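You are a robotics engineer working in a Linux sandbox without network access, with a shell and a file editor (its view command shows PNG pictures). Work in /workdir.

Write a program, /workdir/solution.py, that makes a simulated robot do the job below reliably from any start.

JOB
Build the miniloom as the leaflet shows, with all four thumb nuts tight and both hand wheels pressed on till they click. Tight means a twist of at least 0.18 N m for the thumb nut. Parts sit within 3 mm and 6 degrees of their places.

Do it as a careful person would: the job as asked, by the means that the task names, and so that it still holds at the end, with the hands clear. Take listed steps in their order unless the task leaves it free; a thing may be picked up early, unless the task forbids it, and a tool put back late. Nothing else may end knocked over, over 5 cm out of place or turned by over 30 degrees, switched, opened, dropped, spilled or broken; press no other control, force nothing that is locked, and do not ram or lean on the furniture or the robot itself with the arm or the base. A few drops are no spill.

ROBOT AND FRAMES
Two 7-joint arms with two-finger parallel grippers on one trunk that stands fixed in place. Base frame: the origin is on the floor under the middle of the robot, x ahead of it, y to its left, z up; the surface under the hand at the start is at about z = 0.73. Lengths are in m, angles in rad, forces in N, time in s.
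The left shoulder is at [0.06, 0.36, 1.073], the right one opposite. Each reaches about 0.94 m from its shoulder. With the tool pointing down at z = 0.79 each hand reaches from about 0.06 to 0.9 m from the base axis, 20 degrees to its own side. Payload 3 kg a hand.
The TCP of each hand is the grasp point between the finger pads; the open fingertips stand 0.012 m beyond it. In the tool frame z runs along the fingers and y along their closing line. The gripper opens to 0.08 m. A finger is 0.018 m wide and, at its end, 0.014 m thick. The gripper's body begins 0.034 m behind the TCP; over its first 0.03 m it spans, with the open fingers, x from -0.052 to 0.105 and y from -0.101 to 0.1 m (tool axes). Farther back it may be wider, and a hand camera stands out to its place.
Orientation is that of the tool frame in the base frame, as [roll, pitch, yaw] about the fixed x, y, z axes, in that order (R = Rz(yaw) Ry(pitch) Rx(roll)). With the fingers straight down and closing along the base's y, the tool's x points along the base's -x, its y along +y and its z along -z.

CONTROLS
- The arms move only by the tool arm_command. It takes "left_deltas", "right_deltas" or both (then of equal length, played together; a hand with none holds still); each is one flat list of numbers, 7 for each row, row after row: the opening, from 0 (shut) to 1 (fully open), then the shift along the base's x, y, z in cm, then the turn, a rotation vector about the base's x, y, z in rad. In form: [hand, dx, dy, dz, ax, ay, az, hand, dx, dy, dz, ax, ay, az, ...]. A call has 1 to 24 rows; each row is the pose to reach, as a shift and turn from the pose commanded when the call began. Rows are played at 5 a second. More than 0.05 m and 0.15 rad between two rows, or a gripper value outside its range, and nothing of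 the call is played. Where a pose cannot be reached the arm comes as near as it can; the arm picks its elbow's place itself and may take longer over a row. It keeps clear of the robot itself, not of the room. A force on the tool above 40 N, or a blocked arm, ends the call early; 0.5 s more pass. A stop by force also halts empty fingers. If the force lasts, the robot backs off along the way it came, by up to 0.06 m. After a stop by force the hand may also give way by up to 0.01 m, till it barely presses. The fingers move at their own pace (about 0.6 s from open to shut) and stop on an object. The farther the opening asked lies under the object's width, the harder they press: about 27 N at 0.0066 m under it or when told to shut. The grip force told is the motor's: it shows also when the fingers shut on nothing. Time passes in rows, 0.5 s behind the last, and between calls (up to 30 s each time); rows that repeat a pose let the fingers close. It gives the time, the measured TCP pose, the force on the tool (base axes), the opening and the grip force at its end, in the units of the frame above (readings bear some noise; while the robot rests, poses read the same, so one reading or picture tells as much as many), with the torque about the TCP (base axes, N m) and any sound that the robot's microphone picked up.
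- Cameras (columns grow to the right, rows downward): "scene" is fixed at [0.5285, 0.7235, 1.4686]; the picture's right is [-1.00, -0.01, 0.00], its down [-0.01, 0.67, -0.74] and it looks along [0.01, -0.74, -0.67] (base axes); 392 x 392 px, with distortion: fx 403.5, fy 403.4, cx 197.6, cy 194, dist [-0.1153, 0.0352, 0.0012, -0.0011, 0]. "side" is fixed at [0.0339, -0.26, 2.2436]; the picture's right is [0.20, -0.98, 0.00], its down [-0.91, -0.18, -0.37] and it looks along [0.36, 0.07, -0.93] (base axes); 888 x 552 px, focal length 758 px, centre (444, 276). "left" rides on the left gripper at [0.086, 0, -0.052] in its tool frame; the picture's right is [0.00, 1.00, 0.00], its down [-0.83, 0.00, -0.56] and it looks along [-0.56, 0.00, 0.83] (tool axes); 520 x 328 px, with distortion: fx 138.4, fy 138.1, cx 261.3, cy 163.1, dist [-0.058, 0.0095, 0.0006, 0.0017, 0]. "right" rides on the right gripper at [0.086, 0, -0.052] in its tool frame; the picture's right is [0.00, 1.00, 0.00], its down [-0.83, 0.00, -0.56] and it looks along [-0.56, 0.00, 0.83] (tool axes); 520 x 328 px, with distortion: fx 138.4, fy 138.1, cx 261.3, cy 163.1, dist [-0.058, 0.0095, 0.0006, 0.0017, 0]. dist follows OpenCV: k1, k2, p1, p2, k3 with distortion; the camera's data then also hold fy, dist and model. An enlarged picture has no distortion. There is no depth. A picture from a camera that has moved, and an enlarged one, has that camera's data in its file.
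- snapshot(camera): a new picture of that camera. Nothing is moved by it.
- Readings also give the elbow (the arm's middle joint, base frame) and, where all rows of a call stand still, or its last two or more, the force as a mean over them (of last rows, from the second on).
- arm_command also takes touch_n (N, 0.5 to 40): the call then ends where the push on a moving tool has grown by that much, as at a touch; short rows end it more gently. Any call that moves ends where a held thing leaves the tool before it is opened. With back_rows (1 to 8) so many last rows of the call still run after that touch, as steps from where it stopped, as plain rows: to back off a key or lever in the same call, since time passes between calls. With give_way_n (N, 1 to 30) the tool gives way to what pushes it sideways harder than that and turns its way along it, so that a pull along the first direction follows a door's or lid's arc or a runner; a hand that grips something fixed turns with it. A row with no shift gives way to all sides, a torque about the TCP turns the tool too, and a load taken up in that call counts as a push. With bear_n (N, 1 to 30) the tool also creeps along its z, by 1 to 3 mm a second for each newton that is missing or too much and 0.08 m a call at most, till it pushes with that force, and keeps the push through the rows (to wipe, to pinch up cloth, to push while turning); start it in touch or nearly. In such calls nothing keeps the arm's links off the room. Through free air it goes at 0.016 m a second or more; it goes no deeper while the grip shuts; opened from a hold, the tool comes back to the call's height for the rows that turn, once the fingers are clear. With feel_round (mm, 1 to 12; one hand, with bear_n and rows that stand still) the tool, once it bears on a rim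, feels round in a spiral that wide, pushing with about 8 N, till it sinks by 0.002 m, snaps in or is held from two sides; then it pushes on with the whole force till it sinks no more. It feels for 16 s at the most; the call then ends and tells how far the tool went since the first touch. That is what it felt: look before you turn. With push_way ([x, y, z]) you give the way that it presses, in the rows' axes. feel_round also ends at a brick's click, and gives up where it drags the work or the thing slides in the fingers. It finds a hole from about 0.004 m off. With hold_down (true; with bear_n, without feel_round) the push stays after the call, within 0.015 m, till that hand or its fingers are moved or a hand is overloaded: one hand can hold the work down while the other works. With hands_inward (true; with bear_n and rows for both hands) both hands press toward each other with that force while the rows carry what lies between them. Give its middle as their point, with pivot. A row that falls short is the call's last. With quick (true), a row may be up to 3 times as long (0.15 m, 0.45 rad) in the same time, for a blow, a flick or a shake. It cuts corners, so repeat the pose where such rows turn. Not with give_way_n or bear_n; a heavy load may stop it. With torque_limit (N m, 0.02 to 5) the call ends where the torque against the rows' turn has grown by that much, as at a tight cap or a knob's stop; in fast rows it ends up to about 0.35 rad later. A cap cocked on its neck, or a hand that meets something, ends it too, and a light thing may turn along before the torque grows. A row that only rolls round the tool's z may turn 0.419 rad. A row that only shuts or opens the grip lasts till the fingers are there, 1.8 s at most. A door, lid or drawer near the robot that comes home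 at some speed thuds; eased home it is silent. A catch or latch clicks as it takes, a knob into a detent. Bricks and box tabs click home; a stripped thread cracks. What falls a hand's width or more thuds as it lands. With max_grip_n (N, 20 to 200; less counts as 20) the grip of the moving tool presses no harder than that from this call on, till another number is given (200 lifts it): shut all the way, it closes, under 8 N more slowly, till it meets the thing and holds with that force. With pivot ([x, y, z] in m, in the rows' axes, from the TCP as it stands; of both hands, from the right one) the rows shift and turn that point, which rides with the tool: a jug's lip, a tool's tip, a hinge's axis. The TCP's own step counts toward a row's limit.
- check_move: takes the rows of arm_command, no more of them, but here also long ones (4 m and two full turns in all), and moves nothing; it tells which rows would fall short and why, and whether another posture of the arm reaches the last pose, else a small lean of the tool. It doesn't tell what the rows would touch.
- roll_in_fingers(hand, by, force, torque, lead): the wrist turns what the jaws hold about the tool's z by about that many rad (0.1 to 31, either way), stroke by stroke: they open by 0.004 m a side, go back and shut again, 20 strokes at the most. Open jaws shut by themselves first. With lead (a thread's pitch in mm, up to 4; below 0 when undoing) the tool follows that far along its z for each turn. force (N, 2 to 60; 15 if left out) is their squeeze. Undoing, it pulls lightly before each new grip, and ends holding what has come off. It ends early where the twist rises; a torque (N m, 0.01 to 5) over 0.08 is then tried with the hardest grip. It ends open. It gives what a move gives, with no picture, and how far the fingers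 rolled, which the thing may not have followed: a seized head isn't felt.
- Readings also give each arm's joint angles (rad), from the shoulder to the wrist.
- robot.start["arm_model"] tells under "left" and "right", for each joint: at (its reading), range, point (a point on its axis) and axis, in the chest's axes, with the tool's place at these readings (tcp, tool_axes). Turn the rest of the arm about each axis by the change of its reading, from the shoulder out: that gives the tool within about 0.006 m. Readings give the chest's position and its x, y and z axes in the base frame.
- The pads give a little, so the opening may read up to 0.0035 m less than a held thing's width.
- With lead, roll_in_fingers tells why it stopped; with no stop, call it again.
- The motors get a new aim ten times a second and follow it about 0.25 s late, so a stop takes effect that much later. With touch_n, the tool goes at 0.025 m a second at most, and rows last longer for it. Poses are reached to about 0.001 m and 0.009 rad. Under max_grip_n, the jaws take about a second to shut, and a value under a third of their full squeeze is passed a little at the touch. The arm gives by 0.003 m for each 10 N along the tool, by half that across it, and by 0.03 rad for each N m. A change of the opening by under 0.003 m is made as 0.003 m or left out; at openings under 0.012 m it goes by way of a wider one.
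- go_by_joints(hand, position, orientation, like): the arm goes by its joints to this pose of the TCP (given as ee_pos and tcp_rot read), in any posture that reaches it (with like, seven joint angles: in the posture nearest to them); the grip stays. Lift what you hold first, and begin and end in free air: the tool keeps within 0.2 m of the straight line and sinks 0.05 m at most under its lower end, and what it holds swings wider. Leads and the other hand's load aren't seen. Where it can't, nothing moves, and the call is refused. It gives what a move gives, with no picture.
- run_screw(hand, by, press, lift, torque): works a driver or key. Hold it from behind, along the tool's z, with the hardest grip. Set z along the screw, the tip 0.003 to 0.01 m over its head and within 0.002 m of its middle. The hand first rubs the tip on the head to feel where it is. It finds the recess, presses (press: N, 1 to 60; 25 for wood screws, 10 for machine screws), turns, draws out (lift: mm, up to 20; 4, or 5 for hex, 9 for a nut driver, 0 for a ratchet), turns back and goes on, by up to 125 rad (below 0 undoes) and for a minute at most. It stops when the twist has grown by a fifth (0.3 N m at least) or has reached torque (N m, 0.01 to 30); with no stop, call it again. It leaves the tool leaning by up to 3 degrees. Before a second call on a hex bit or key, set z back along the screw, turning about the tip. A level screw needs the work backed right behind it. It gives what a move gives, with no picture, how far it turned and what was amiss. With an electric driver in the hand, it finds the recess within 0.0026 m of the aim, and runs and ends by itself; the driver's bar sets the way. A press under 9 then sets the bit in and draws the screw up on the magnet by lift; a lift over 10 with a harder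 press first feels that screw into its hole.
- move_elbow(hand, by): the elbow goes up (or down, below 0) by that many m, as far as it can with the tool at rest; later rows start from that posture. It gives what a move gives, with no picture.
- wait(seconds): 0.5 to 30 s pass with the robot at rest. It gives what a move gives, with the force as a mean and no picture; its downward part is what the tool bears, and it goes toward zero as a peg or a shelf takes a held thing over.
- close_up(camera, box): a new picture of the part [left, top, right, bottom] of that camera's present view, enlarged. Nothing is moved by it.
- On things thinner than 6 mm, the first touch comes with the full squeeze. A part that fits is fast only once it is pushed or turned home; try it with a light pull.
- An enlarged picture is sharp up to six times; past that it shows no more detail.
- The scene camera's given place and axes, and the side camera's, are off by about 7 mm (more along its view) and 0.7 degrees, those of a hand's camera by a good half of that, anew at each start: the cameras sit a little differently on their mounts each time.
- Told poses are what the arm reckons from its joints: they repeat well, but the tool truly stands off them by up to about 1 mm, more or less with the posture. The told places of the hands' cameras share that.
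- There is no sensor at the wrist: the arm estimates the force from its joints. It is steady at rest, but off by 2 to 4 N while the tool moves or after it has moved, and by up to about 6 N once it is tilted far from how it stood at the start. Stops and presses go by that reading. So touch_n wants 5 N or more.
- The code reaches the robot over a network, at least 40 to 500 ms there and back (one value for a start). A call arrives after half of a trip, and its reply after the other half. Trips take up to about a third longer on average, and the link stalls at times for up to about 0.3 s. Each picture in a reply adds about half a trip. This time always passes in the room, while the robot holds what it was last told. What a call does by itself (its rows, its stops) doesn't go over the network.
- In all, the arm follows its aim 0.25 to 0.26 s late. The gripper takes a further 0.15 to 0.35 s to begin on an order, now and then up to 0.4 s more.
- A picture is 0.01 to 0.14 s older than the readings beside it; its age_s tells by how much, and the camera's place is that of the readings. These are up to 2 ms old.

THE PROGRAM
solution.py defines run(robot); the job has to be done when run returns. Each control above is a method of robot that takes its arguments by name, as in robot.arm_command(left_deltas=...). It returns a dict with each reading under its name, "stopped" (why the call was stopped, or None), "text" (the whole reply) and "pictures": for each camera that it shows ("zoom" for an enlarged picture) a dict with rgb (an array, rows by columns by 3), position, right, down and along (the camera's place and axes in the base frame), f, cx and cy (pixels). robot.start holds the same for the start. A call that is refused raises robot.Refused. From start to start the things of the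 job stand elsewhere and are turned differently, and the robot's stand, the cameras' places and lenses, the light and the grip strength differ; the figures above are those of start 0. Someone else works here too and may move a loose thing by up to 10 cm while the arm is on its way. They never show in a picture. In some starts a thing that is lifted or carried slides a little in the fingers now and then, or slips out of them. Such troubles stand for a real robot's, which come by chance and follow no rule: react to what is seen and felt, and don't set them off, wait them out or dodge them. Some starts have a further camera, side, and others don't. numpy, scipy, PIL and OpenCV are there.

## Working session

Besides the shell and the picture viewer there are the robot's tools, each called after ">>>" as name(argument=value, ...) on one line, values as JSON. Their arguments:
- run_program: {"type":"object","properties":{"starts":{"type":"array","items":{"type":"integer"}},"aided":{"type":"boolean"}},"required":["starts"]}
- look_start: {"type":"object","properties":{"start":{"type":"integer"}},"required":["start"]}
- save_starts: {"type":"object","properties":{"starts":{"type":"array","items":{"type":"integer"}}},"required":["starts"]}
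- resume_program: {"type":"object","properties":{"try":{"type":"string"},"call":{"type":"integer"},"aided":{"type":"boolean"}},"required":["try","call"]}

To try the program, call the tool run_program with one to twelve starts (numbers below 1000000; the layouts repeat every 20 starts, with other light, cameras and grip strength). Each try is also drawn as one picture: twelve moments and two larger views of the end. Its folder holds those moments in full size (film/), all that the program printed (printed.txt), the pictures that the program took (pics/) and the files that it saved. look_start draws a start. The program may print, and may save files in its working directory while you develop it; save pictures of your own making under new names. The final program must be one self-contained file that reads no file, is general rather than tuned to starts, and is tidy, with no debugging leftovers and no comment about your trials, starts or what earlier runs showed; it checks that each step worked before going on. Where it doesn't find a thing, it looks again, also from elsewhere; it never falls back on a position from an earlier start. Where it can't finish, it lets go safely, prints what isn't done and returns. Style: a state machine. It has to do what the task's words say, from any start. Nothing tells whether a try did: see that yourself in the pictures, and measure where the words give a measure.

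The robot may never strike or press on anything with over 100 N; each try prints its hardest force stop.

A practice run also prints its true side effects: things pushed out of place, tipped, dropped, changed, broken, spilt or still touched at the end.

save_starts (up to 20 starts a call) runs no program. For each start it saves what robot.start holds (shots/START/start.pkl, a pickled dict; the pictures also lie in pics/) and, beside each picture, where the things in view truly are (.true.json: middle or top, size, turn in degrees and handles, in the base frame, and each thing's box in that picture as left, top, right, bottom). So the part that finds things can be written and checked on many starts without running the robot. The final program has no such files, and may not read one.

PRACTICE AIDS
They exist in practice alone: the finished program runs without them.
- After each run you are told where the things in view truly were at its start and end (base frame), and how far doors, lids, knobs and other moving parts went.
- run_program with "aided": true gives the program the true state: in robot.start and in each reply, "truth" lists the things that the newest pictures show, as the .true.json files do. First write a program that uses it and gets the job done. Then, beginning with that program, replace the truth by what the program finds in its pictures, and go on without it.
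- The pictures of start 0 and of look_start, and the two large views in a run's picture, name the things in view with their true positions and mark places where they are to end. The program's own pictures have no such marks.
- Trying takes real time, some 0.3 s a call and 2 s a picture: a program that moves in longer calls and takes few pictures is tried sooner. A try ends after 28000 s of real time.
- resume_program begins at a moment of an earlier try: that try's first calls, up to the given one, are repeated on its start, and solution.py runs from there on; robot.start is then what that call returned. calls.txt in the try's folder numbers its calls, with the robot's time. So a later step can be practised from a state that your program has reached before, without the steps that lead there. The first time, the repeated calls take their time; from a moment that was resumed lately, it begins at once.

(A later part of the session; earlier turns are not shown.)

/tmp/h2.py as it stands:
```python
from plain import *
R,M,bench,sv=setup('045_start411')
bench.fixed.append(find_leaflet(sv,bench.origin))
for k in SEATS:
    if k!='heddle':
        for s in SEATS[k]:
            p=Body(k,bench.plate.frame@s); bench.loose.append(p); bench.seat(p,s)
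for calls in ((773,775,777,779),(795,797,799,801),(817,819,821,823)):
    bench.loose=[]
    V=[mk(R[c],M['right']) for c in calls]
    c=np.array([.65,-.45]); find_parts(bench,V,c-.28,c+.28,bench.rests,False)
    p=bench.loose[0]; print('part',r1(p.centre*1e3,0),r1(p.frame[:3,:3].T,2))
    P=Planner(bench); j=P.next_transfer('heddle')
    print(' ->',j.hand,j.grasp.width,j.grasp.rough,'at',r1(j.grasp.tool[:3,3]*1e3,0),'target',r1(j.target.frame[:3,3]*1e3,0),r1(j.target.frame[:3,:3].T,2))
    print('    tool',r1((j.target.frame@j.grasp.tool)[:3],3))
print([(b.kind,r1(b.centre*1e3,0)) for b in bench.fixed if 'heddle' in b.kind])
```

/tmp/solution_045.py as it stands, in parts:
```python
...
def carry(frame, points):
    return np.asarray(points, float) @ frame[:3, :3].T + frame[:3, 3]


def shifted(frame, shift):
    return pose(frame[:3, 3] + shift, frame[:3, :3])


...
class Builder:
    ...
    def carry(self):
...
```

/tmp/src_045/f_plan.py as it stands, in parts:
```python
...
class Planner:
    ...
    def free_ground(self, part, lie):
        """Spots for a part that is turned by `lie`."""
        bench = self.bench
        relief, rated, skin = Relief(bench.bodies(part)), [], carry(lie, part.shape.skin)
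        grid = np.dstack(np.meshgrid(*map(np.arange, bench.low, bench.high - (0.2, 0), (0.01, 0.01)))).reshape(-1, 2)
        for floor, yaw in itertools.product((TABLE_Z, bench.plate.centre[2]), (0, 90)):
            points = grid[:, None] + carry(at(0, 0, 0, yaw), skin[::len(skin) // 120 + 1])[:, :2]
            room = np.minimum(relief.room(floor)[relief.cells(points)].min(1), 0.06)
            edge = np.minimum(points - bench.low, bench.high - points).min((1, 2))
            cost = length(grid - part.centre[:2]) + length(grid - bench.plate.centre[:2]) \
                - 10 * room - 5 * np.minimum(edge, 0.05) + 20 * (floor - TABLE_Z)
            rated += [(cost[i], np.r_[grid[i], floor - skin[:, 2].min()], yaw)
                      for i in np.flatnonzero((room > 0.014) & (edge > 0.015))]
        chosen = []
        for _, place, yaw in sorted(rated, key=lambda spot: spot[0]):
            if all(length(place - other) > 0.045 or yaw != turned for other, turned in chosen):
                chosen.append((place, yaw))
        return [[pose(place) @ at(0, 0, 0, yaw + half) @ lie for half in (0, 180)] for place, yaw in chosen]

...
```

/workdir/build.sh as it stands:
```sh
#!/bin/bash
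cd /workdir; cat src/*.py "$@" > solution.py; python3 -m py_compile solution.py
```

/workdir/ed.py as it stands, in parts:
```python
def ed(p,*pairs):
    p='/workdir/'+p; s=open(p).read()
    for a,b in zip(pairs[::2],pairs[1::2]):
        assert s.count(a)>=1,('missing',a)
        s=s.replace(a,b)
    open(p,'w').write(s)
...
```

```bash
cd /workdir && python3 - <<'E'
from ed import *
ed('src/f_plan.py',
'''        """Spots for a part that is turned by `lie`."""
        bench = self.bench
''','''        """Spots for a part that is turned by `lie`; either way round, it covers the same ground."""
        bench, corners = self.bench, carry(lie, part.shape.corners)
        lie = shifted(lie, -(corners.min(0) + corners.max(0)) / 2)
''')
E
python3 /tmp/h2.py; cat x_drop.py; cat lg.sh; sh tp.sh 2>&1 | tail -22 | cut -c1-160
```

```text
part [636.0, -396.0, 735.0] [[1.0, 0.02, -0.01], [-0.0, -0.17, -0.99], [-0.02, 0.98, -0.17]]
 -> right 19 True at [96.0, -7.0, -10.0] target [653.0, -337.0, 735.0] [[1.0, -0.0, -0.01], [-0.01, -0.17, -0.99], [-0.0, 0.99, -0.17]]
    tool [[-1.0, 0.0, -0.0, 0.749], [-0.0, 1.0, -0.0, -0.346], [0.0, 0.0, -1.0, 0.743]]
part [664.0, -418.0, 735.0] [[-1.0, 0.0, 0.0], [0.0, 0.22, 0.98], [0.0, 0.98, -0.22]]
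 -> right 19 True at [96.0, 6.0, -10.0] target [663.0, -338.0, 734.0] [[-1.0, 0.0, 0.0], [0.0, 0.22, 0.98], [-0.0, 0.98, -0.22]]
    tool [[-1.0, 0.0, 0.0, 0.567], [0.0, 1.0, 0.0, -0.346], [-0.0, -0.0, -1.0, 0.743]]
part [662.0, -418.0, 735.0] [[-1.0, 0.0, 0.0], [0.0, 0.22, 0.98], [0.0, 0.98, -0.22]]
 -> right 19 True at [96.0, 6.0, -10.0] target [663.0, -338.0, 734.0] [[-1.0, 0.0, 0.0], [0.0, 0.22, 0.98], [-0.0, 0.98, -0.22]]
    tool [[-1.0, 0.0, 0.0, 0.567], [0.0, 1.0, -0.0, -0.346], [-0.0, 0.0, -1.0, 0.743]]
[('heddle rest', [680.0, -489.0, 730.0])]


# ======== dev: let parts fall
P_DROP={}
_play=Arm.play
def play(a,poses,**k):
    B=DEV['B']; n=DEV.get('state')
    rng=DEV.setdefault('rng',np.random.default_rng(int(B.robot.start['pictures']['left']['rgb'].sum())))
    if n=='lift':
        p=B.job.part; DEV['left']=rng.integers(2,30) if B.job.target.seat is not None and p.kind not in DEV.setdefault('dropped',[]) and rng.random()<P_DROP.get(p.kind,0) else 1e9
    elif n in('sight','align') and a is B.arm and B.held is not None:
        if DEV['left']<len(poses):
            _play(a,poses[:DEV['left']]); DEV['left']=1e9; DEV['dropped'].append(B.job.kind); log('   DROP',B.job.kind,n,r1((a.pose[:3,3]-B.bench.origin[:3,3])*1e3,0)); a.grip(a.width+.012); a.grip(0); return 'let fall'
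        DEV['left']-=len(poses)
    return _play(a,poses,**k)
Arm.play=play
#!/bin/bash
# lg.sh RUN [from] [to]: condensed log
cd /workdir/runs/$1* ; awk -v a=${2:-0} -v b=${3:-9999} '/^[0-9]/{c=$1} c>=a&&c<=b' log.txt | grep -vE '^[0-9]+ t[0-9]+ r[0-9]+ (plan|grasp|lift|carry|inspect|check|sight|align) ' | sed -E 's/-?0\.0([],])/0\1/g; s/\.0([],])/\1/g; s/, / /g; s/the force on the tool changed by as much.*/touch/' | cut -c1-${W:-170}
0 5s Rfra Rfra Lstr Lbea *Rhed(-25,0)0.7[105, -403] Rbea Rkee Lkee Rrai Rrai Rnut Rnut *Rnut(-0,-15)1.3[-192, 8] Rnut Rwhe Rwhe Lblo Rblo Rhed
1 4s Rfra Lfra Lstr Lbea *Rbea(70,12)3.5[198, -376] Rbea Rkee Lkee Rrai Lrai Lnut Rnut Lnut Rwhe *Rhed(-25,0)0.6[105, -403] *Rblo(0,0)0.5[-102, -282] Rwhe Rblo 
2 4s Rfra Rfra Lstr Rbea *Rhed(-25,0)0.6[105, -403] Rbea Rkee Lkee Rrai Lrai Rnut Rnut *Lnut(-0,-15)1.3[-102, 268] Lnut Rwhe Rwhe Rblo Lblo(15,-30)2.6 Rhed
3 3s Lfra Rfra Lstr Lbea Rbea Rkee Lkee Lrai Rrai Rnut Rnut *Lnut(-0,-15)2.2[-62, -272] Lnut Rwhe Rwhe(1,60)5.0 Lblo Lblo(-23,45)3.7 Rhed
4 8s Rfra Lfra *Lkee(103,12)6.4[-22, 238] Lstr Lbea *Rhed(-25,0)0.5[-55, -403] Rbea Rkee Lkee Lrai Rrai Lnut *Lnut(0,-30)2.4[158, 268] Lnut *Lblo(7,-15)1.3[-112
5 3s Rfra Lfra *Lstr(-85,0)3.5[-62, 318] Lstr Lbea *Rhed(-25,0)0.7[105, -403] Rbea Lkee *Rkee(-102,12)4.5[18, -342] Rkee Rrai Lrai(-11,-25)2.6 Lnut Rnut Lnut(0,
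6 2s Rfra Lfra Lstr Lbea *Rbea(70,12)3.8[103, -332] Rbea(-41,-12)3.1 Rkee Lkee Rrai Lrai Lnut Rnut Lnut Rwhe Rwhe Rblo Lblo Rhed
7 7s Rfra Lfra Lstr(-65,12)4.1 Lbea *Rhed(-25,0)1.6[-55, -403] Rbea Rkee Lkee Lrai Rrai Lnut Lnut *Lnut(0,-30)2.2[-72, 268] Rnut *Rblo(0,0)0.7[-82, 268] Rwhe *R
8 6s Rfra Lfra Lstr Lbea *Rbea(-66,-25)4.2[198, -387] Rbea Lkee Rkee Rrai Lrai Lnut Rnut *Rblo(7,-15)2.2[-112, -262] *Lnut(-0,30)2.3[-192, -2] Rnut Rwhe Rwhe Rb
9 1s Rfra Lfra Lstr Lbea *Rhed(-25,0)0.6[105, -403] Rbea Lkee Rkee Rrai Lrai Rnut Lnut Lnut Rwhe Rwhe Rblo Lblo Rhed
10 5s Rfra Lfra Lstr Rbea Lbea Lkee Rkee Lrai Rrai(-59,-12)2.7 Lnut Lnut *Rnut(-0,30)2.1[-102, -262] Rnut Rwhe Rwhe Lblo Rblo Rhed
11 8s Rfra Lfra Lstr Lbea *Rbea(-70,-12)3.5[-16, -542] Rbea Lkee Rkee Rrai Lrai(-11,-25)2.6 Lnut *Rnut(0,-30)2.1[-192, 28] Rnut *Lnut(-0,-15)1.4[-112, 268] Rnut
12 4s Rfra *Lkee(-90,0)3.8[-2, 218] Rfra Lstr Lbea *Rhed(-25,0)0.6[105, -403] Rbea Rkee Lkee(-90,0)3.7 Lrai Rrai Lnut Rnut Lnut Rwhe Rwhe Rblo Rblo Rhed
13 4s Rfra Lfra Lstr Lbea *Rhed(-25,0)0.6[105, -403] Rbea Lkee Rkee Lrai Rrai Rnut Lnut *Lnut(-0,-15)1.3[-112, 268] Lnut Rwhe Rwhe Rblo Lblo(15,-30)2.6 Rhed
14 4s Rfra Lfra Lstr Lbea *Rhed(-25,0)0.5[-55, -403] Rbea(41,12)3.0 Lkee Rkee(54,25)4.6 Rrai Lrai Rnut Rnut Rnut *Lblo(0,0)0.5[-122, 278] Rwhe *Rhed(-25,0)0.6[6
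15 6s Lfra Rfra Lstr Lbea *Rhed(-25,0)0.7[-55, -403] Rbea(41,12)2.7 Lkee Rkee(-59,-12)3.5 Lrai Rrai Lnut Rnut(0,0)2.5 *Lnut(-0,-15)1.9[-62, 268] Lnut *Rblo(0,0)
16 4s Rfra Lfra Lstr Rbea Lbea Lkee Rkee Lrai Rrai Rnut Lnut *Rnut(-0,-15)1.3[-192, 38] Rnut Rwhe Rwhe Lblo Rblo Rhed
17 4s Rfra Lfra Lstr Lbea *Rblo(0,0)0.9[-112, -272] *Rhed(-25,0)0.6[105, -403] *Rbea(-60,0)1.7[4, -342] Rbea Rkee Lkee(-90,0)3.7 Rrai Lrai(-54,-25)3.4 Lnut Lnut
18 5s Lfra *Lrai(74,0)4.7[218, 308] Rfra Lstr Lbea *Rhed(-25,0)0.7[105, -403] Rbea Lkee Rkee Rrai Lrai Lnut Lnut *Rnut(-0,-15)1.5[18, -312] Rnut Rwhe Rwhe Rblo 
19 2s Rfra Lfra Lstr Lbea *Rhed(-25,0)0.6[-55, -403] Rbea(41,12)3.1 Lkee Rkee Lrai Rrai Lnut Rnut Lnut Rwhe *Rhed(-25,0)0.6[60, -403] Rwhe Rblo Lblo(15,-30)2.6 
```

```bash
cd /workdir && sed -i 's/rng.integers(2,30)/rng.integers(1,14)/' x_drop.py && echo "P_DROP=dict(frame=.12,stretcher=.3,beam=.15,keeper=.15,rail=.15,nut=.1,wheel=.25,block=.3,heddle=.7)" > /tmp/pd.py && ./build.sh x_dev.py x_drop.py /tmp/pd.py
```

```text
(no output)
```

>>> run_program(starts=[500,501,502,504,505,506,508,509,510,511,513,515], aided=true)

```text
start 500: the program ran to its end; ended at 1956 s after 957 calls; force stops 0; side effects: none; picture: runs/046_start500/film.png
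truly, at the start (base frame, m): side frame middle [0.68, 0.045, 0.79], turned -90.0 degrees; keeper strip middle [0.691, 0.092, 0.735], turned -87.0 degrees; cross rail middle [0.703, 0.141, 0.736], turned 1.0 degrees; loom beam middle [0.703, 0.22, 0.743], turned -97.0 degrees; heddle block middle [0.602, 0.313, 0.76], turned -46.0 degrees; side frame middle [0.68, -0.315, 0.79], turned -90.0 degrees; keeper strip middle [0.657, -0.391, 0.735], turned 79.0 degrees; cross rail middle [0.752, -0.667, 0.736], turned 151.0 degrees; loom beam middle [0.679, -0.475, 0.743], turned -101.0 degrees; heddle block middle [0.505, -0.469, 0.76], turned 53.0 degrees; stretcher middle [0.68, 0.268, 0.747], turned 0.0 degrees; small heddle middle [0.68, -0.538, 0.773], turned 0.0 degrees; thumb nut middle [0.473, -0.066, 0.736], turned -161.0 degrees; thumb nut middle [0.481, -0.122, 0.736], turned -179.0 degrees; hand wheel middle [0.5, 0.24, 0.761], turned 90.0 degrees; thumb nut middle [0.498, -0.61, 0.736], turned -148.0 degrees
truly, at the end (base frame, m): side frame middle [0.659, -0.038, 0.794], turned -90.0 degrees; keeper strip middle [0.66, -0.038, 0.821], turned 90.0 degrees; cross rail middle [0.767, -0.128, 0.832], turned 90.0 degrees; loom beam middle [0.594, -0.134, 0.795], turned 0.0 degrees; heddle block middle [0.659, -0.038, 0.847], turned 90.0 degrees; side frame middle [0.659, -0.218, 0.794], turned -90.0 degrees; keeper strip middle [0.66, -0.218, 0.821], turned 90.0 degrees; cross rail middle [0.551, -0.128, 0.832], turned -90.0 degrees; loom beam middle [0.724, -0.134, 0.795], turned 0.0 degrees; heddle block middle [0.66, -0.218, 0.847], turned 90.0 degrees; stretcher middle [0.659, -0.128, 0.775], turned -90.0 degrees; small heddle middle [0.66, -0.127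, 0.841], turned 90.0 degrees; thumb nut middle [0.551, -0.038, 0.844], turned 153.0 degrees; thumb nut middle [0.767, -0.218, 0.844], turned -68.0 degrees; hand wheel middle [0.724, -0.237, 0.795], turned 0.0 degrees; thumb nut middle [0.551, -0.217, 0.844], turned 9.0 degrees
sight: stopped in row 3 (right hand): the held thing left the tool; the commanded pose is now the measured one
sight: stopped in row 22 (right hand): the held thing left the tool; the commanded pose is now the measured one
lift: stopped in row 6 (right hand): the held thing left the tool; the commanded pose is now the measured one
sight: stopped in row 22 (right hand): the held thing left the tool; the commanded pose is now the measured one
sight: let fall
sight: let fall
The miniloom is built.

start 501: the program ran to its end; ended at 1726 s after 917 calls; force stops 0; side effects: none; picture: runs/046_start501/film.png
truly, at the start (base frame, m): side frame middle [0.63, 0.145, 0.79], turned -90.0 degrees; keeper strip middle [0.674, 0.423, 0.735], turned 103.0 degrees; cross rail middle [0.727, 0.193, 0.736], turned -2.0 degrees; loom beam middle [0.68, 0.305, 0.743], turned -90.0 degrees; heddle block middle [0.604, 0.108, 0.76], turned -84.0 degrees; side frame middle [0.63, -0.215, 0.79], turned -90.0 degrees; keeper strip middle [0.61, -0.271, 0.735], turned -88.0 degrees; cross rail middle [0.687, -0.542, 0.736], turned -29.0 degrees; loom beam middle [0.658, -0.36, 0.743], turned -75.0 degrees; heddle block middle [0.437, -0.498, 0.76], turned 160.0 degrees; stretcher middle [0.63, 0.368, 0.747], turned 0.0 degrees; small heddle middle [0.63, -0.438, 0.773], turned 0.0 degrees; thumb nut middle [0.501, 0.328, 0.736], turned 81.0 degrees; thumb nut middle [0.511, 0.407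, 0.736], turned 59.0 degrees; hand wheel middle [0.45, 0.34, 0.761], turned 90.0 degrees; thumb nut middle [0.497, -0.578, 0.736], turned -83.0 degrees
truly, at the end (base frame, m): side frame middle [0.605, 0.064, 0.794], turned 90.0 degrees; keeper strip middle [0.605, 0.064, 0.821], turned -90.0 degrees; cross rail middle [0.497, -0.026, 0.832], turned 90.0 degrees; loom beam middle [0.54, -0.032, 0.795], turned 0.0 degrees; heddle block middle [0.605, 0.064, 0.847], turned -90.0 degrees; side frame middle [0.605, -0.116, 0.794], turned -90.0 degrees; keeper strip middle [0.605, -0.116, 0.821], turned -90.0 degrees; cross rail middle [0.713, -0.025, 0.832], turned -90.0 degrees; loom beam middle [0.669, -0.032, 0.795], turned 0.0 degrees; heddle block middle [0.605, -0.116, 0.847], turned 90.0 degrees; stretcher middle [0.605, -0.026, 0.775], turned -90.0 degrees; small heddle middle [0.604, -0.025, 0.841], turned 90.0 degrees; thumb nut middle [0.497, 0.064, 0.844], turned 1.0 degrees; thumb nut middle [0.713, 0.064, 0.844], turned -108.0 degrees; hand wheel middle [0.54, -0.135, 0.795], turned 180.0 degrees; thumb nut middle [0.497, -0.116, 0.844], turned -81.0 degrees
sight: let fall
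sight: stopped in row 3 (right hand): the held thing left the tool; the commanded pose is now the measured one
sight: let fall
sight: let fall
The miniloom is built.

start 502: the program ran to its end; ended at 1950 s after 882 calls; force stops 0; side effects: none; picture: runs/046_start502/film.png
truly, at the start (base frame, m): side frame middle [0.53, 0.045, 0.79], turned -90.0 degrees; keeper strip middle [0.508, 0.103, 0.735], turned -83.0 degrees; cross rail middle [0.592, 0.158, 0.736], turned -1.0 degrees; loom beam middle [0.5, 0.217, 0.743], turned -88.0 degrees; heddle block middle [0.388, 0.3, 0.76], turned -155.0 degrees; side frame middle [0.53, -0.315, 0.79], turned -90.0 degrees; keeper strip middle [0.442, -0.361, 0.735], turned -89.0 degrees; cross rail middle [0.485, -0.419, 0.736], turned 174.0 degrees; loom beam middle [0.524, -0.48, 0.743], turned -90.0 degrees; heddle block middle [0.343, -0.152, 0.76], turned 164.0 degrees; stretcher middle [0.53, 0.268, 0.747], turned 0.0 degrees; small heddle middle [0.53, -0.538, 0.773], turned 0.0 degrees; thumb nut middle [0.319, 0.113, 0.736], turned -13.0 degrees; thumb nut middle [0.332, -0.038, 0.736], turned -44.0 degrees; hand wheel middle [0.35, 0.24, 0.761], turned 90.0 degrees; thumb nut middle [0.689, -0.433, 0.736], turned -17.0 degrees
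truly, at the end (base frame, m): side frame middle [0.505, -0.038, 0.794], turned -90.0 degrees; keeper strip middle [0.506, -0.218, 0.821], turned -90.0 degrees; cross rail middle [0.614, -0.127, 0.832], turned -90.0 degrees; loom beam middle [0.441, -0.134, 0.795], turned 1.0 degrees; heddle block middle [0.507, -0.219, 0.847], turned -90.0 degrees; side frame middle [0.506, -0.218, 0.794], turned -90.0 degrees; keeper strip middle [0.505, -0.039, 0.821], turned -90.0 degrees; cross rail middle [0.398, -0.129, 0.832], turned -90.0 degrees; loom beam middle [0.571, -0.133, 0.795], turned -180.0 degrees; heddle block middle [0.505, -0.039, 0.847], turned -90.0 degrees; stretcher middle [0.506, -0.128, 0.775], turned -90.0 degrees; small heddle middle [0.506, -0.128, 0.841], turned 90.0 degrees; thumb nut middle [0.397, -0.039, 0.844], turned -13.0 degrees; thumb nut middle [0.613, -0.038, 0.844], turned -71.0 degrees; hand wheel middle [0.571, -0.237, 0.795], turned 0.0 degrees; thumb nut middle [0.614, -0.217, 0.844], turned 143.0 degrees
sight: let fall
sight: let fall
grasp: the nut is not in the fingers
The miniloom is built.

start 504: the program ran to its end; ended at 1686 s after 888 calls; force stops 0; side effects: none; picture: runs/046_start504/film.png
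truly, at the start (base frame, m): side frame middle [0.58, 0.145, 0.79], turned -90.0 degrees; keeper strip middle [0.593, 0.102, 0.735], turned -92.0 degrees; cross rail middle [0.691, 0.254, 0.736], turned -6.0 degrees; loom beam middle [0.552, 0.32, 0.743], turned -95.0 degrees; heddle block middle [0.375, 0.055, 0.76], turned 108.0 degrees; side frame middle [0.58, -0.215, 0.79], turned -90.0 degrees; keeper strip middle [0.583, -0.275, 0.735], turned -82.0 degrees; cross rail middle [0.572, -0.334, 0.736], turned 0.0 degrees; loom beam middle [0.603, -0.39, 0.743], turned -85.0 degrees; heddle block middle [0.375, -0.139, 0.76], turned -28.0 degrees; stretcher middle [0.58, 0.368, 0.747], turned 0.0 degrees; small heddle middle [0.58, -0.438, 0.773], turned 0.0 degrees; thumb nut middle [0.743, 0.173, 0.736], turned 102.0 degrees; thumb nut middle [0.445, 0.401, 0.736], turned 167.0 degrees; hand wheel middle [0.4, 0.34, 0.761], turned 90.0 degrees; thumb nut middle [0.376, 0.01, 0.736], turned 68.0 degrees
truly, at the end (base frame, m): side frame middle [0.555, -0.119, 0.794], turned -89.0 degrees; keeper strip middle [0.551, 0.061, 0.821], turned 91.0 degrees; cross rail middle [0.445, -0.031, 0.832], turned -89.0 degrees; loom beam middle [0.489, -0.037, 0.795], turned 2.0 degrees; heddle block middle [0.551, 0.061, 0.847], turned 91.0 degrees; side frame middle [0.551, 0.06, 0.794], turned -89.0 degrees; keeper strip middle [0.556, -0.119, 0.821], turned -89.0 degrees; cross rail middle [0.66, -0.027, 0.832], turned -89.0 degrees; loom beam middle [0.618, -0.034, 0.795], turned 1.0 degrees; heddle block middle [0.556, -0.119, 0.847], turned -89.0 degrees; stretcher middle [0.553, -0.029, 0.775], turned -89.0 degrees; small heddle middle [0.554, -0.029, 0.841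], turned 91.0 degrees; thumb nut middle [0.447, -0.121, 0.844], turned -18.0 degrees; thumb nut middle [0.443, 0.058, 0.844], turned -158.0 degrees; hand wheel middle [0.491, -0.14, 0.795], turned -179.0 degrees; thumb nut middle [0.659, 0.063, 0.844], turned 2.0 degrees
sight: let fall
The miniloom is built.

start 505: the program ran to its end; ended at 1752 s after 834 calls; force stops 0; side effects: none; picture: runs/046_start505/film.png
truly, at the start (base frame, m): side frame middle [0.68, 0.095, 0.79], turned -90.0 degrees; keeper strip middle [0.631, 0.149, 0.735], turned -91.0 degrees; cross rail middle [0.707, 0.193, 0.736], turned 0.0 degrees; loom beam middle [0.689, 0.266, 0.743], turned -92.0 degrees; heddle block middle [0.469, -0.102, 0.76], turned 28.0 degrees; side frame middle [0.68, -0.265, 0.79], turned -90.0 degrees; keeper strip middle [0.68, -0.32, 0.735], turned -90.0 degrees; cross rail middle [0.66, -0.359, 0.736], turned -1.0 degrees; loom beam middle [0.647, -0.424, 0.743], turned -91.0 degrees; heddle block middle [0.485, -0.335, 0.76], turned -156.0 degrees; stretcher middle [0.641, 0.348, 0.745], turned -2.0 degrees; small heddle middle [0.68, -0.488, 0.773], turned 0.0 degrees; thumb nut middle [0.502, 0.345, 0.736], turned -152.0 degrees; thumb nut middle [0.473, 0.21, 0.736], turned 110.0 degrees; hand wheel middle [0.5, 0.29, 0.761], turned 90.0 degrees; thumb nut middle [0.625, -0.591, 0.736], turned -114.0 degrees
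truly, at the end (base frame, m): side frame middle [0.655, 0.01, 0.794], turned -90.0 degrees; keeper strip middle [0.656, 0.01, 0.821], turned -90.0 degrees; cross rail middle [0.764, -0.078, 0.832], turned -90.0 degrees; loom beam middle [0.591, -0.086, 0.795], turned 1.0 degrees; heddle block middle [0.656, 0.01, 0.847], turned 90.0 degrees; side frame middle [0.656, -0.169, 0.794], turned -90.0 degrees; keeper strip middle [0.657, -0.169, 0.821], turned 90.0 degrees; cross rail middle [0.547, -0.08, 0.832], turned -90.0 degrees; loom beam middle [0.721, -0.085, 0.795], turned 0.0 degrees; heddle block middle [0.657, -0.169, 0.847], turned -90.0 degrees; stretcher middle [0.656, -0.079, 0.775], turned -90.0 degrees; small heddle middle [0.657, -0.08, 0.841], turned 90.0 degrees; thumb nut middle [0.763, 0.011, 0.844], turned 27.0 degrees; thumb nut middle [0.547, 0.01, 0.844], turned 94.0 degrees; hand wheel middle [0.721, -0.188, 0.795], turned 0.0 degrees; thumb nut middle [0.548, -0.17, 0.844], turned -149.0 degrees
sight: let fall
sight: let fall
sight: let fall
The miniloom is built.

start 506: the program ran to its end; ended at 1754 s after 880 calls; force stops 0; side effects: none; picture: runs/046_start506/film.png
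truly, at the start (base frame, m): side frame middle [0.58, 0.145, 0.79], turned -90.0 degrees; keeper strip middle [0.543, 0.203, 0.735], turned -89.0 degrees; cross rail middle [0.59, 0.249, 0.736], turned 4.0 degrees; loom beam middle [0.626, 0.31, 0.743], turned -95.0 degrees; heddle block middle [0.384, 0.075, 0.76], turned 79.0 degrees; side frame middle [0.58, -0.215, 0.79], turned -90.0 degrees; keeper strip middle [0.695, -0.274, 0.735], turned 100.0 degrees; cross rail middle [0.548, -0.586, 0.736], turned 110.0 degrees; loom beam middle [0.532, -0.355, 0.743], turned -95.0 degrees; heddle block middle [0.376, -0.35, 0.76], turned 35.0 degrees; stretcher middle [0.58, 0.368, 0.747], turned 0.0 degrees; small heddle middle [0.58, -0.438, 0.773], turned 0.0 degrees; thumb nut middle [0.384, 0.396, 0.736], turned -128.0 degrees; thumb nut middle [0.411, 0.255, 0.736], turned -52.0 degrees; hand wheel middle [0.4, 0.34, 0.761], turned 90.0 degrees; thumb nut middle [0.471, -0.27, 0.736], turned -162.0 degrees
truly, at the end (base frame, m): side frame middle [0.555, 0.057, 0.794], turned -89.0 degrees; keeper strip middle [0.555, 0.057, 0.821], turned 90.0 degrees; cross rail middle [0.664, -0.031, 0.832], turned -90.0 degrees; loom beam middle [0.491, -0.039, 0.795], turned 1.0 degrees; heddle block middle [0.556, -0.123, 0.847], turned 91.0 degrees; side frame middle [0.557, -0.123, 0.794], turned -89.0 degrees; keeper strip middle [0.556, -0.123, 0.821], turned 90.0 degrees; cross rail middle [0.448, -0.035, 0.832], turned -90.0 degrees; loom beam middle [0.621, -0.038, 0.795], turned 0.0 degrees; heddle block middle [0.555, 0.057, 0.847], turned 91.0 degrees; stretcher middle [0.556, -0.033, 0.775], turned -89.0 degrees; small heddle middle [0.556, -0.034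, 0.841], turned 91.0 degrees; thumb nut middle [0.663, 0.058, 0.844], turned -149.0 degrees; thumb nut middle [0.447, 0.056, 0.844], turned -121.0 degrees; hand wheel middle [0.492, -0.142, 0.795], turned -179.0 degrees; thumb nut middle [0.449, -0.124, 0.844], turned 143.0 degrees
sight: let fall
sight: let fall
sight: let fall
The miniloom is built.

start 508: the program ran to its end; ended at 1782 s after 918 calls; force stops 0; side effects: none; picture: runs/046_start508/film.png
truly, at the start (base frame, m): side frame middle [0.58, 0.095, 0.79], turned -90.0 degrees; keeper strip middle [0.572, 0.148, 0.735], turned -90.0 degrees; cross rail middle [0.58, 0.202, 0.736], turned 0.0 degrees; loom beam middle [0.596, 0.257, 0.743], turned -84.0 degrees; heddle block middle [0.386, 0.02, 0.76], turned -49.0 degrees; side frame middle [0.58, -0.265, 0.79], turned -90.0 degrees; keeper strip middle [0.57, -0.312, 0.735], turned -91.0 degrees; cross rail middle [0.488, -0.366, 0.736], turned -3.0 degrees; loom beam middle [0.612, -0.436, 0.743], turned -86.0 degrees; heddle block middle [0.374, -0.192, 0.76], turned 34.0 degrees; stretcher middle [0.58, 0.318, 0.747], turned 0.0 degrees; small heddle middle [0.58, -0.488, 0.773], turned 0.0 degrees; thumb nut middle [0.369, -0.09, 0.736], turned 108.0 degrees; thumb nut middle [0.433, 0.201, 0.736], turned -39.0 degrees; hand wheel middle [0.4, 0.29, 0.761], turned 90.0 degrees; thumb nut middle [0.445, -0.428, 0.736], turned -98.0 degrees
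truly, at the end (base frame, m): side frame middle [0.556, 0.006, 0.794], turned -91.0 degrees; keeper strip middle [0.557, 0.006, 0.821], turned -90.0 degrees; cross rail middle [0.663, -0.085, 0.832], turned -91.0 degrees; loom beam middle [0.491, -0.089, 0.795], turned 0.0 degrees; heddle block middle [0.557, 0.006, 0.847], turned -90.0 degrees; side frame middle [0.555, -0.174, 0.794], turned -91.0 degrees; keeper strip middle [0.555, -0.175, 0.821], turned 89.0 degrees; cross rail middle [0.447, -0.084, 0.832], turned 89.0 degrees; loom beam middle [0.62, -0.09, 0.795], turned -1.0 degrees; heddle block middle [0.555, -0.174, 0.847], turned 89.0 degrees; stretcher middle [0.556, -0.085, 0.775], turned -91.0 degrees; small heddle middle [0.556, -0.084, 0.841], turned 90.0 degrees; thumb nut middle [0.663, -0.176, 0.844], turned 158.0 degrees; thumb nut middle [0.449, 0.007, 0.844], turned -46.0 degrees; hand wheel middle [0.619, -0.194, 0.795], turned 179.0 degrees; thumb nut middle [0.447, -0.173, 0.844], turned 60.0 degrees
sight: stopped in row 4 (right hand): the held thing left the tool; the commanded pose is now the measured one
sight: let fall
sight: let fall
sight: let fall
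sight: let fall
The miniloom is built.

start 509: the program ran to its end; ended at 1712 s after 864 calls; force stops 0; side effects: none; picture: runs/046_start509/film.png
truly, at the start (base frame, m): side frame middle [0.58, 0.095, 0.79], turned -90.0 degrees; keeper strip middle [0.591, 0.15, 0.735], turned -82.0 degrees; cross rail middle [0.544, 0.211, 0.736], turned -4.0 degrees; loom beam middle [0.636, 0.265, 0.743], turned -92.0 degrees; heddle block middle [0.389, 0.04, 0.76], turned -160.0 degrees; side frame middle [0.58, -0.265, 0.79], turned -90.0 degrees; keeper strip middle [0.641, -0.329, 0.735], turned -90.0 degrees; cross rail middle [0.604, -0.372, 0.736], turned 0.0 degrees; loom beam middle [0.475, -0.412, 0.743], turned -90.0 degrees; heddle block middle [0.433, -0.34, 0.76], turned -63.0 degrees; stretcher middle [0.58, 0.318, 0.747], turned 0.0 degrees; small heddle middle [0.58, -0.488, 0.773], turned 0.0 degrees; thumb nut middle [0.402, 0.151, 0.736], turned -167.0 degrees; thumb nut middle [0.36, 0.201, 0.736], turned -36.0 degrees; hand wheel middle [0.4, 0.29, 0.761], turned 90.0 degrees; thumb nut middle [0.454, -0.569, 0.736], turned 46.0 degrees
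truly, at the end (base frame, m): side frame middle [0.555, 0.012, 0.794], turned -89.0 degrees; keeper strip middle [0.555, 0.012, 0.821], turned 92.0 degrees; cross rail middle [0.664, -0.076, 0.832], turned -89.0 degrees; loom beam middle [0.492, -0.085, 0.795], turned 2.0 degrees; heddle block middle [0.555, 0.012, 0.847], turned -88.0 degrees; side frame middle [0.559, -0.168, 0.794], turned -89.0 degrees; keeper strip middle [0.559, -0.168, 0.821], turned -88.0 degrees; cross rail middle [0.448, -0.082, 0.832], turned 92.0 degrees; loom beam middle [0.622, -0.082, 0.795], turned 1.0 degrees; heddle block middle [0.559, -0.168, 0.847], turned 92.0 degrees; stretcher middle [0.556, -0.079, 0.775], turned -89.0 degrees; small heddle middle [0.557, -0.078, 0.841], turned 92.0 degrees; thumb nut middle [0.662, 0.015, 0.844], turned -136.0 degrees; thumb nut middle [0.447, 0.009, 0.844], turned -52.0 degrees; hand wheel middle [0.624, -0.185, 0.795], turned 1.0 degrees; thumb nut middle [0.451, -0.171, 0.844], turned -147.0 degrees
grasp: the nut is not in the fingers
sight: let fall
sight: let fall
The miniloom is built.

start 510: the program ran to its end; ended at 1607 s after 782 calls; force stops 0; side effects: none; picture: runs/046_start510/film.png
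truly, at the start (base frame, m): side frame middle [0.58, 0.145, 0.79], turned -90.0 degrees; keeper strip middle [0.583, 0.212, 0.735], turned -90.0 degrees; cross rail middle [0.615, 0.267, 0.736], turned 0.0 degrees; loom beam middle [0.552, 0.314, 0.743], turned -88.0 degrees; heddle block middle [0.379, -0.091, 0.76], turned 168.0 degrees; side frame middle [0.58, -0.215, 0.79], turned -90.0 degrees; keeper strip middle [0.675, -0.359, 0.735], turned -85.0 degrees; cross rail middle [0.536, -0.538, 0.736], turned 9.0 degrees; loom beam middle [0.577, -0.271, 0.743], turned -94.0 degrees; heddle block middle [0.367, 0.073, 0.76], turned -131.0 degrees; stretcher middle [0.58, 0.368, 0.747], turned 0.0 degrees; small heddle middle [0.58, -0.438, 0.773], turned 0.0 degrees; thumb nut middle [0.41, 0.225, 0.736], turned 123.0 degrees; thumb nut middle [0.541, 0.407, 0.736], turned -115.0 degrees; hand wheel middle [0.4, 0.34, 0.761], turned 90.0 degrees; thumb nut middle [0.413, -0.174, 0.736], turned -177.0 degrees
truly, at the end (base frame, m): side frame middle [0.552, 0.059, 0.794], turned -89.0 degrees; keeper strip middle [0.551, 0.058, 0.821], turned -89.0 degrees; cross rail middle [0.446, -0.032, 0.832], turned -89.0 degrees; loom beam middle [0.618, -0.035, 0.795], turned 1.0 degrees; heddle block middle [0.556, -0.12, 0.847], turned -89.0 degrees; side frame middle [0.555, -0.121, 0.794], turned -89.0 degrees; keeper strip middle [0.556, -0.12, 0.821], turned 91.0 degrees; cross rail middle [0.661, -0.028, 0.832], turned 91.0 degrees; loom beam middle [0.489, -0.038, 0.795], turned 1.0 degrees; heddle block middle [0.552, 0.059, 0.847], turned 91.0 degrees; stretcher middle [0.553, -0.031, 0.775], turned -89.0 degrees; small heddle middle [0.554, -0.03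, 0.841], turned 91.0 degrees; thumb nut middle [0.444, 0.057, 0.844], turned 138.0 degrees; thumb nut middle [0.447, -0.123, 0.844], turned -137.0 degrees; hand wheel middle [0.491, -0.141, 0.795], turned 1.0 degrees; thumb nut middle [0.66, 0.061, 0.844], turned 148.0 degrees
sight: let fall
The miniloom is built.

start 511: the program ran to its end; ended at 1865 s after 983 calls; force stops 0; side effects: none; picture: runs/046_start511/film.png
truly, at the start (base frame, m): side frame middle [0.68, 0.095, 0.79], turned -90.0 degrees; keeper strip middle [0.672, 0.149, 0.735], turned -88.0 degrees; cross rail middle [0.698, 0.195, 0.736], turned 0.0 degrees; loom beam middle [0.692, 0.267, 0.743], turned -88.0 degrees; heddle block middle [0.45, 0.378, 0.76], turned -12.0 degrees; side frame middle [0.68, -0.265, 0.79], turned -90.0 degrees; keeper strip middle [0.661, -0.311, 0.735], turned -94.0 degrees; cross rail middle [0.679, -0.357, 0.736], turned 0.0 degrees; loom beam middle [0.625, -0.4, 0.743], turned -90.0 degrees; heddle block middle [0.465, -0.179, 0.76], turned -48.0 degrees; stretcher middle [0.619, 0.359, 0.745], turned -159.0 degrees; small heddle middle [0.68, -0.488, 0.773], turned 0.0 degrees; thumb nut middle [0.479, -0.052, 0.736], turned 163.0 degrees; thumb nut middle [0.51, 0.211, 0.736], turned 45.0 degrees; hand wheel middle [0.5, 0.29, 0.761], turned 90.0 degrees; thumb nut middle [0.485, 0.041, 0.736], turned 14.0 degrees
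truly, at the end (base frame, m): side frame middle [0.652, 0.006, 0.794], turned -90.0 degrees; keeper strip middle [0.651, 0.006, 0.821], turned -90.0 degrees; cross rail middle [0.759, -0.084, 0.832], turned -90.0 degrees; loom beam middle [0.586, -0.088, 0.795], turned 0.0 degrees; heddle block middle [0.45, 0.378, 0.76], turned -12.0 degrees; side frame middle [0.65, -0.173, 0.794], turned -90.0 degrees; keeper strip middle [0.649, -0.174, 0.821], turned 90.0 degrees; cross rail middle [0.542, -0.083, 0.832], turned 90.0 degrees; loom beam middle [0.716, -0.091, 0.795], turned 0.0 degrees; heddle block middle [0.465, -0.179, 0.76], turned -48.0 degrees; stretcher middle [0.651, -0.084, 0.775], turned 90.0 degrees; small heddle middle [0.68, -0.488, 0.773], turned 0.0 degrees; thumb nut middle [0.76, 0.006, 0.844], turned 43.0 degrees; thumb nut middle [0.544, 0.007, 0.844], turned 7.0 degrees; hand wheel middle [0.762, 0.194, 0.74], turned 49.0 degrees; thumb nut middle [0.758, -0.174, 0.844], turned -75.0 degrees
sight: let fall
lay_down: the stretcher had to be laid down
lay_down: the stretcher had to be laid down
lay_down: the stretcher had to be laid down
lay_down: the stretcher had to be laid down
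lay_down: the stretcher had to be laid down
grasp: the hand touched something over the stretcher
sight: let fall
sight: let fall
lay_down: the wheel had to be laid down
not fitted: wheel, block, block, heddle

start 513: the program ran to its end; ended at 2076 s after 882 calls; force stops 0; side effects: none; picture: runs/046_start513/film.png
truly, at the start (base frame, m): side frame middle [0.58, 0.145, 0.79], turned -90.0 degrees; keeper strip middle [0.562, 0.204, 0.735], turned -87.0 degrees; cross rail middle [0.577, 0.251, 0.736], turned 0.0 degrees; loom beam middle [0.643, 0.304, 0.743], turned -95.0 degrees; heddle block middle [0.473, 0.108, 0.76], turned 80.0 degrees; side frame middle [0.58, -0.215, 0.79], turned -90.0 degrees; keeper strip middle [0.609, -0.269, 0.735], turned -94.0 degrees; cross rail middle [0.597, -0.322, 0.736], turned 2.0 degrees; loom beam middle [0.565, -0.384, 0.743], turned -91.0 degrees; heddle block middle [0.383, -0.122, 0.76], turned -178.0 degrees; stretcher middle [0.568, 0.424, 0.745], turned -164.0 degrees; small heddle middle [0.58, -0.438, 0.773], turned 0.0 degrees; thumb nut middle [0.419, 0.249, 0.736], turned 15.0 degrees; thumb nut middle [0.377, 0.068, 0.736], turned -65.0 degrees; hand wheel middle [0.4, 0.34, 0.761], turned 90.0 degrees; thumb nut middle [0.398, -0.357, 0.736], turned -17.0 degrees
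truly, at the end (base frame, m): side frame middle [0.555, 0.06, 0.794], turned -90.0 degrees; keeper strip middle [0.554, 0.059, 0.821], turned -90.0 degrees; cross rail middle [0.448, -0.032, 0.832], turned -89.0 degrees; loom beam middle [0.491, -0.037, 0.795], turned 1.0 degrees; heddle block middle [0.555, 0.059, 0.847], turned 91.0 degrees; side frame middle [0.557, -0.12, 0.794], turned -89.0 degrees; keeper strip middle [0.557, -0.121, 0.821], turned 91.0 degrees; cross rail middle [0.663, -0.03, 0.832], turned 91.0 degrees; loom beam middle [0.621, -0.035, 0.795], turned 0.0 degrees; heddle block middle [0.557, -0.121, 0.847], turned -90.0 degrees; stretcher middle [0.556, -0.031, 0.775], turned 91.0 degrees; small heddle middle [0.556, -0.032, 0.841], turned 91.0 degrees; thumb nut middle [0.447, 0.059, 0.844], turned 33.0 degrees; thumb nut middle [0.663, 0.06, 0.844], turned 177.0 degrees; hand wheel middle [0.621, -0.138, 0.795], turned 1.0 degrees; thumb nut middle [0.449, -0.121, 0.844], turned -20.0 degrees
grasp: the rail is not in the fingers
sight: let fall
sight: let fall
sight: let fall
The miniloom is built.

start 515: the program ran to its end; ended at 2091 s after 1025 calls; force stops 0; side effects: none; picture: runs/046_start515/film.png
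truly, at the start (base frame, m): side frame middle [0.48, 0.195, 0.79], turned -90.0 degrees; keeper strip middle [0.5, 0.25, 0.735], turned -90.0 degrees; cross rail middle [0.441, 0.293, 0.736], turned -2.0 degrees; loom beam middle [0.452, 0.369, 0.743], turned -83.0 degrees; heddle block middle [0.307, 0.269, 0.76], turned 169.0 degrees; side frame middle [0.48, -0.165, 0.79], turned -90.0 degrees; keeper strip middle [0.496, -0.211, 0.735], turned -89.0 degrees; cross rail middle [0.506, -0.469, 0.736], turned -165.0 degrees; loom beam middle [0.476, -0.332, 0.743], turned -89.0 degrees; heddle block middle [0.481, -0.27, 0.76], turned -109.0 degrees; stretcher middle [0.496, 0.461, 0.745], turned -177.0 degrees; small heddle middle [0.48, -0.388, 0.773], turned 0.0 degrees; thumb nut middle [0.348, 0.453, 0.736], turned -116.0 degrees; thumb nut middle [0.283, 0.119, 0.736], turned -90.0 degrees; hand wheel middle [0.3, 0.39, 0.761], turned 90.0 degrees; thumb nut middle [0.343, -0.431, 0.736], turned -90.0 degrees
truly, at the end (base frame, m): side frame middle [0.456, -0.07, 0.794], turned 91.0 degrees; keeper strip middle [0.452, 0.11, 0.821], turned -89.0 degrees; cross rail middle [0.347, 0.018, 0.832], turned -89.0 degrees; loom beam middle [0.389, 0.011, 0.795], turned 2.0 degrees; heddle block middle [0.451, 0.11, 0.847], turned -89.0 degrees; side frame middle [0.452, 0.11, 0.794], turned -89.0 degrees; keeper strip middle [0.456, -0.07, 0.821], turned -89.0 degrees; cross rail middle [0.562, 0.023, 0.832], turned -89.0 degrees; loom beam middle [0.519, 0.016, 0.795], turned 1.0 degrees; heddle block middle [0.456, -0.07, 0.847], turned -89.0 degrees; stretcher middle [0.454, 0.02, 0.775], turned -89.0 degrees; small heddle middle [0.454, 0.019, 0.841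], turned 91.0 degrees; thumb nut middle [0.348, -0.073, 0.844], turned -89.0 degrees; thumb nut middle [0.56, 0.112, 0.844], turned 4.0 degrees; hand wheel middle [0.393, -0.092, 0.795], turned -178.0 degrees; thumb nut middle [0.564, -0.067, 0.844], turned 128.0 degrees
align: let fall
sight: stopped in row 2 (left hand): the held thing left the tool; the commanded pose is now the measured one
sight: let fall
lay_down: the stretcher had to be laid down
carry: stopped in row 4 (left hand): the held thing left the tool; the commanded pose is now the measured one
lift: stopped in row 6 (left hand): the held thing left the tool; the commanded pose is now the measured one
sight: let fall
The miniloom is built.
```

```bash
cd /workdir; grep -nE "DROP|approach|cand|MISSING|lay_down|finish|check:" runs/046_start511/log.txt | grep -vE "== (left|right) (frame|beam|keeper|rail|nut)" | cut -c1-190
```

```text
3:   reach: left hand out of reach, approached as far as the arm can: row 1
5:   reach: left hand out of reach, approached as far as the arm can: row 1
6:   MISSING [] 0
66:105 t204 r180 approach == left stretcher mid -20 pitch 0 cost 0.7 from [-36.0, 444.0, 10.0] to [-5.0, -2.0, 40.0] 
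73:   DROP stretcher sight [-54.0, 437.0, 117.0]
79:   cand stretcher False [0.56, 0.69, 0.73] [594.0, 386.0, 747.0] [-0.01, 0.9, 0.43]
80:   cand stretcher False [0.56, 0.69, 0.73] [594.0, 386.0, 747.0] [-0.01, 0.9, 0.43]
81:   cand stretcher True [0.45, 0.5, 0.66] [603.0, 387.0, 760.0] [-0.0, 0.0, 1.0]
82:   cand stretcher True [0.45, 0.5, 0.66] [603.0, 387.0, 760.0] [-0.0, 0.0, 1.0]
83:   MISSING ['stretcher'] 0
86:   reach: left hand out of reach, approached as far as the arm can: row 1
87:   cand stretcher False [0.69, 0.77, 0.71] [610.0, 393.0, 744.0] [0.01, -0.9, 0.44]
88:   cand stretcher False [0.69, 0.77, 0.71] [610.0, 393.0, 744.0] [0.01, -0.9, 0.44]
89:   MISSING [] 0
91:153 t294 r250 approach == left stretcher mid -11 pitch 0 cost 4.5 from [-45.0, 478.0, -6.0] to [168.0, 411.0, -3.0] ASIDE
97:164 t329 r269 lay_down short 39.3 err [0.7, -0.1, 0.0, 0.6, 8.0, -1.6] F [0.8, 0.3, -0.4] w 29.2
102:   cand stretcher False [0.79, 0.78, 0.96] [824.0, 328.0, 745.0] [0.0, -0.92, 0.39]
103:   MISSING [] 0
105:176 t348 r282 approach == left stretcher mid -2 pitch -5 cost 4.2 from [169.0, 413.0, -5.0] to [178.0, 411.0, -5.0] ASIDE
111:187 t368 r291 lay_down short 41.0 err [0.5, -0.2, 0.0, 3.5, -0.6, 6.3] F [0.8, 0.4, -1.8] w 29.2
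116:   cand stretcher False [0.82, 0.8, 0.96] [833.0, 328.0, 745.0] [0.0, -0.93, 0.37]
117:   MISSING [] 0
119:198 t386 r303 approach == left stretcher mid -2 pitch -4 cost 5.2 from [178.0, 413.0, -5.0] to [178.0, 411.0, -6.0] ASIDE
125:209 t406 r313 lay_down short 40.0 err [0.1, 0.7, 0.0, -0.6, -2.6, -1.7] F [1.2, 0.5, -0.3] w 29.2
130:   cand stretcher False [0.82, 0.8, 0.96] [834.0, 328.0, 745.0] [0.0, -0.94, 0.34]
131:   MISSING [] 0
133:222 t426 r326 approach == left stretcher mid -2 pitch -4 cost 5.2 from [179.0, 413.0, -5.0] to [178.0, 412.0, -7.0] ASIDE
139:233 t446 r335 lay_down short 40.2 err [-0.8, -0.1, 0.0, 0.6, -3.6, 1.7] F [-0.1, -0.4, -1.4] w 29.2
144:   reach: left hand out of reach, approached as far as the arm can: row 1
145:   cand stretcher False [0.81, 0.79, 0.96] [834.0, 327.0, 745.0] [-0.0, 0.92, 0.38]
146:   MISSING [] 0
148:247 t468 r347 approach == left stretcher mid -23 pitch 0 cost 5.4 from [179.0, 412.0, -5.0] to [198.0, 441.0, -5.0] ASIDE
154:258 t488 r357 lay_down short 39.3 err [0.5, 0.1, 0.0, 6.6, 3.0, -1.6] F [0.7, 0.1, 0.4] w 29.2
159:   cand stretcher False [0.8, 0.79, 0.96] [852.0, 357.0, 745.0] [-0.0, 0.92, 0.39]
160:   MISSING [] 0
162:271 t508 r369 approach == left stretcher mid 13 pitch 5 cost 5.5 from [197.0, 442.0, -5.0] to [198.0, 441.0, -5.0] ASIDE
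170:279 t523 r376 approach == left stretcher mid 35 pitch -0 cost 4.8 from [196.0, 441.0, -5.0] to [198.0, 441.0, -5.0] ASIDE
175:   cand stretcher False [0.79, 0.76, 0.94] [930.0, 325.0, 736.0] [-0.0, -1.0, -0.0]
176:   MISSING [] 0
178:294 t546 r390 approach == left stretcher mid -48 pitch 0 cost 8.0 from [275.0, 410.0, -14.0] to [-216.0, 68.0, 332.0] HANDOVER
206:   reach: left hand out of reach, approached as far as the arm can: row 1
326:   DROP rail sight [64.0, 147.0, 156.0]
329:   reach: left hand out of reach, approached as far as the arm can: row 1
333:   cand rail False [0.95, 0.96, 0.93] [765.0, 132.0, 748.0] [0.09, -0.24, 0.97]
334:   MISSING [] 0
343:   reach: left hand out of reach, approached as far as the arm can: row 1
527:   reach: right hand out of reach, approached as far as the arm can: row 1
575:865 t1625 r1899 approach == right wheel mid -6 pitch -30 cost 1.4 from [-155.0, 378.0, 11.0] to [-71.0, -110.0, 45.0] 
582:   DROP wheel sight [-128.0, 184.0, 149.0]
588:   reach: left hand out of reach, approached as far as the arm can: row 1
589:   cand wheel False [0.85, 0.84, 0.95] [786.0, 144.0, 737.0] [1.0, -0.0, -0.0]
590:   MISSING [] 0
592:894 t1684 r1935 approach == right wheel mid -5 pitch -34 cost 2.3 from [-155.0, -392.0, 11.0] to [-71.0, -110.0, 45.0] 
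615:   MISSING [] 0
619:   MISSING [] 0
623:   MISSING [] 0
627:   MISSING [] 0
629:967 t1831 r2168 approach == left wheel mid -0 pitch 30 cost 4.0 from [130.0, 229.0, -13.0] to [108.0, 278.0, -13.0] ASIDE
638:979 t1854 r2186 lay_down short 39.8 err [-0.1, -0.4, 0.0, 2.6, -5.0, -5.6] F [2.0, 1.5, 0.1] w 41.0
639:981 t1859 r2190 finish 
```

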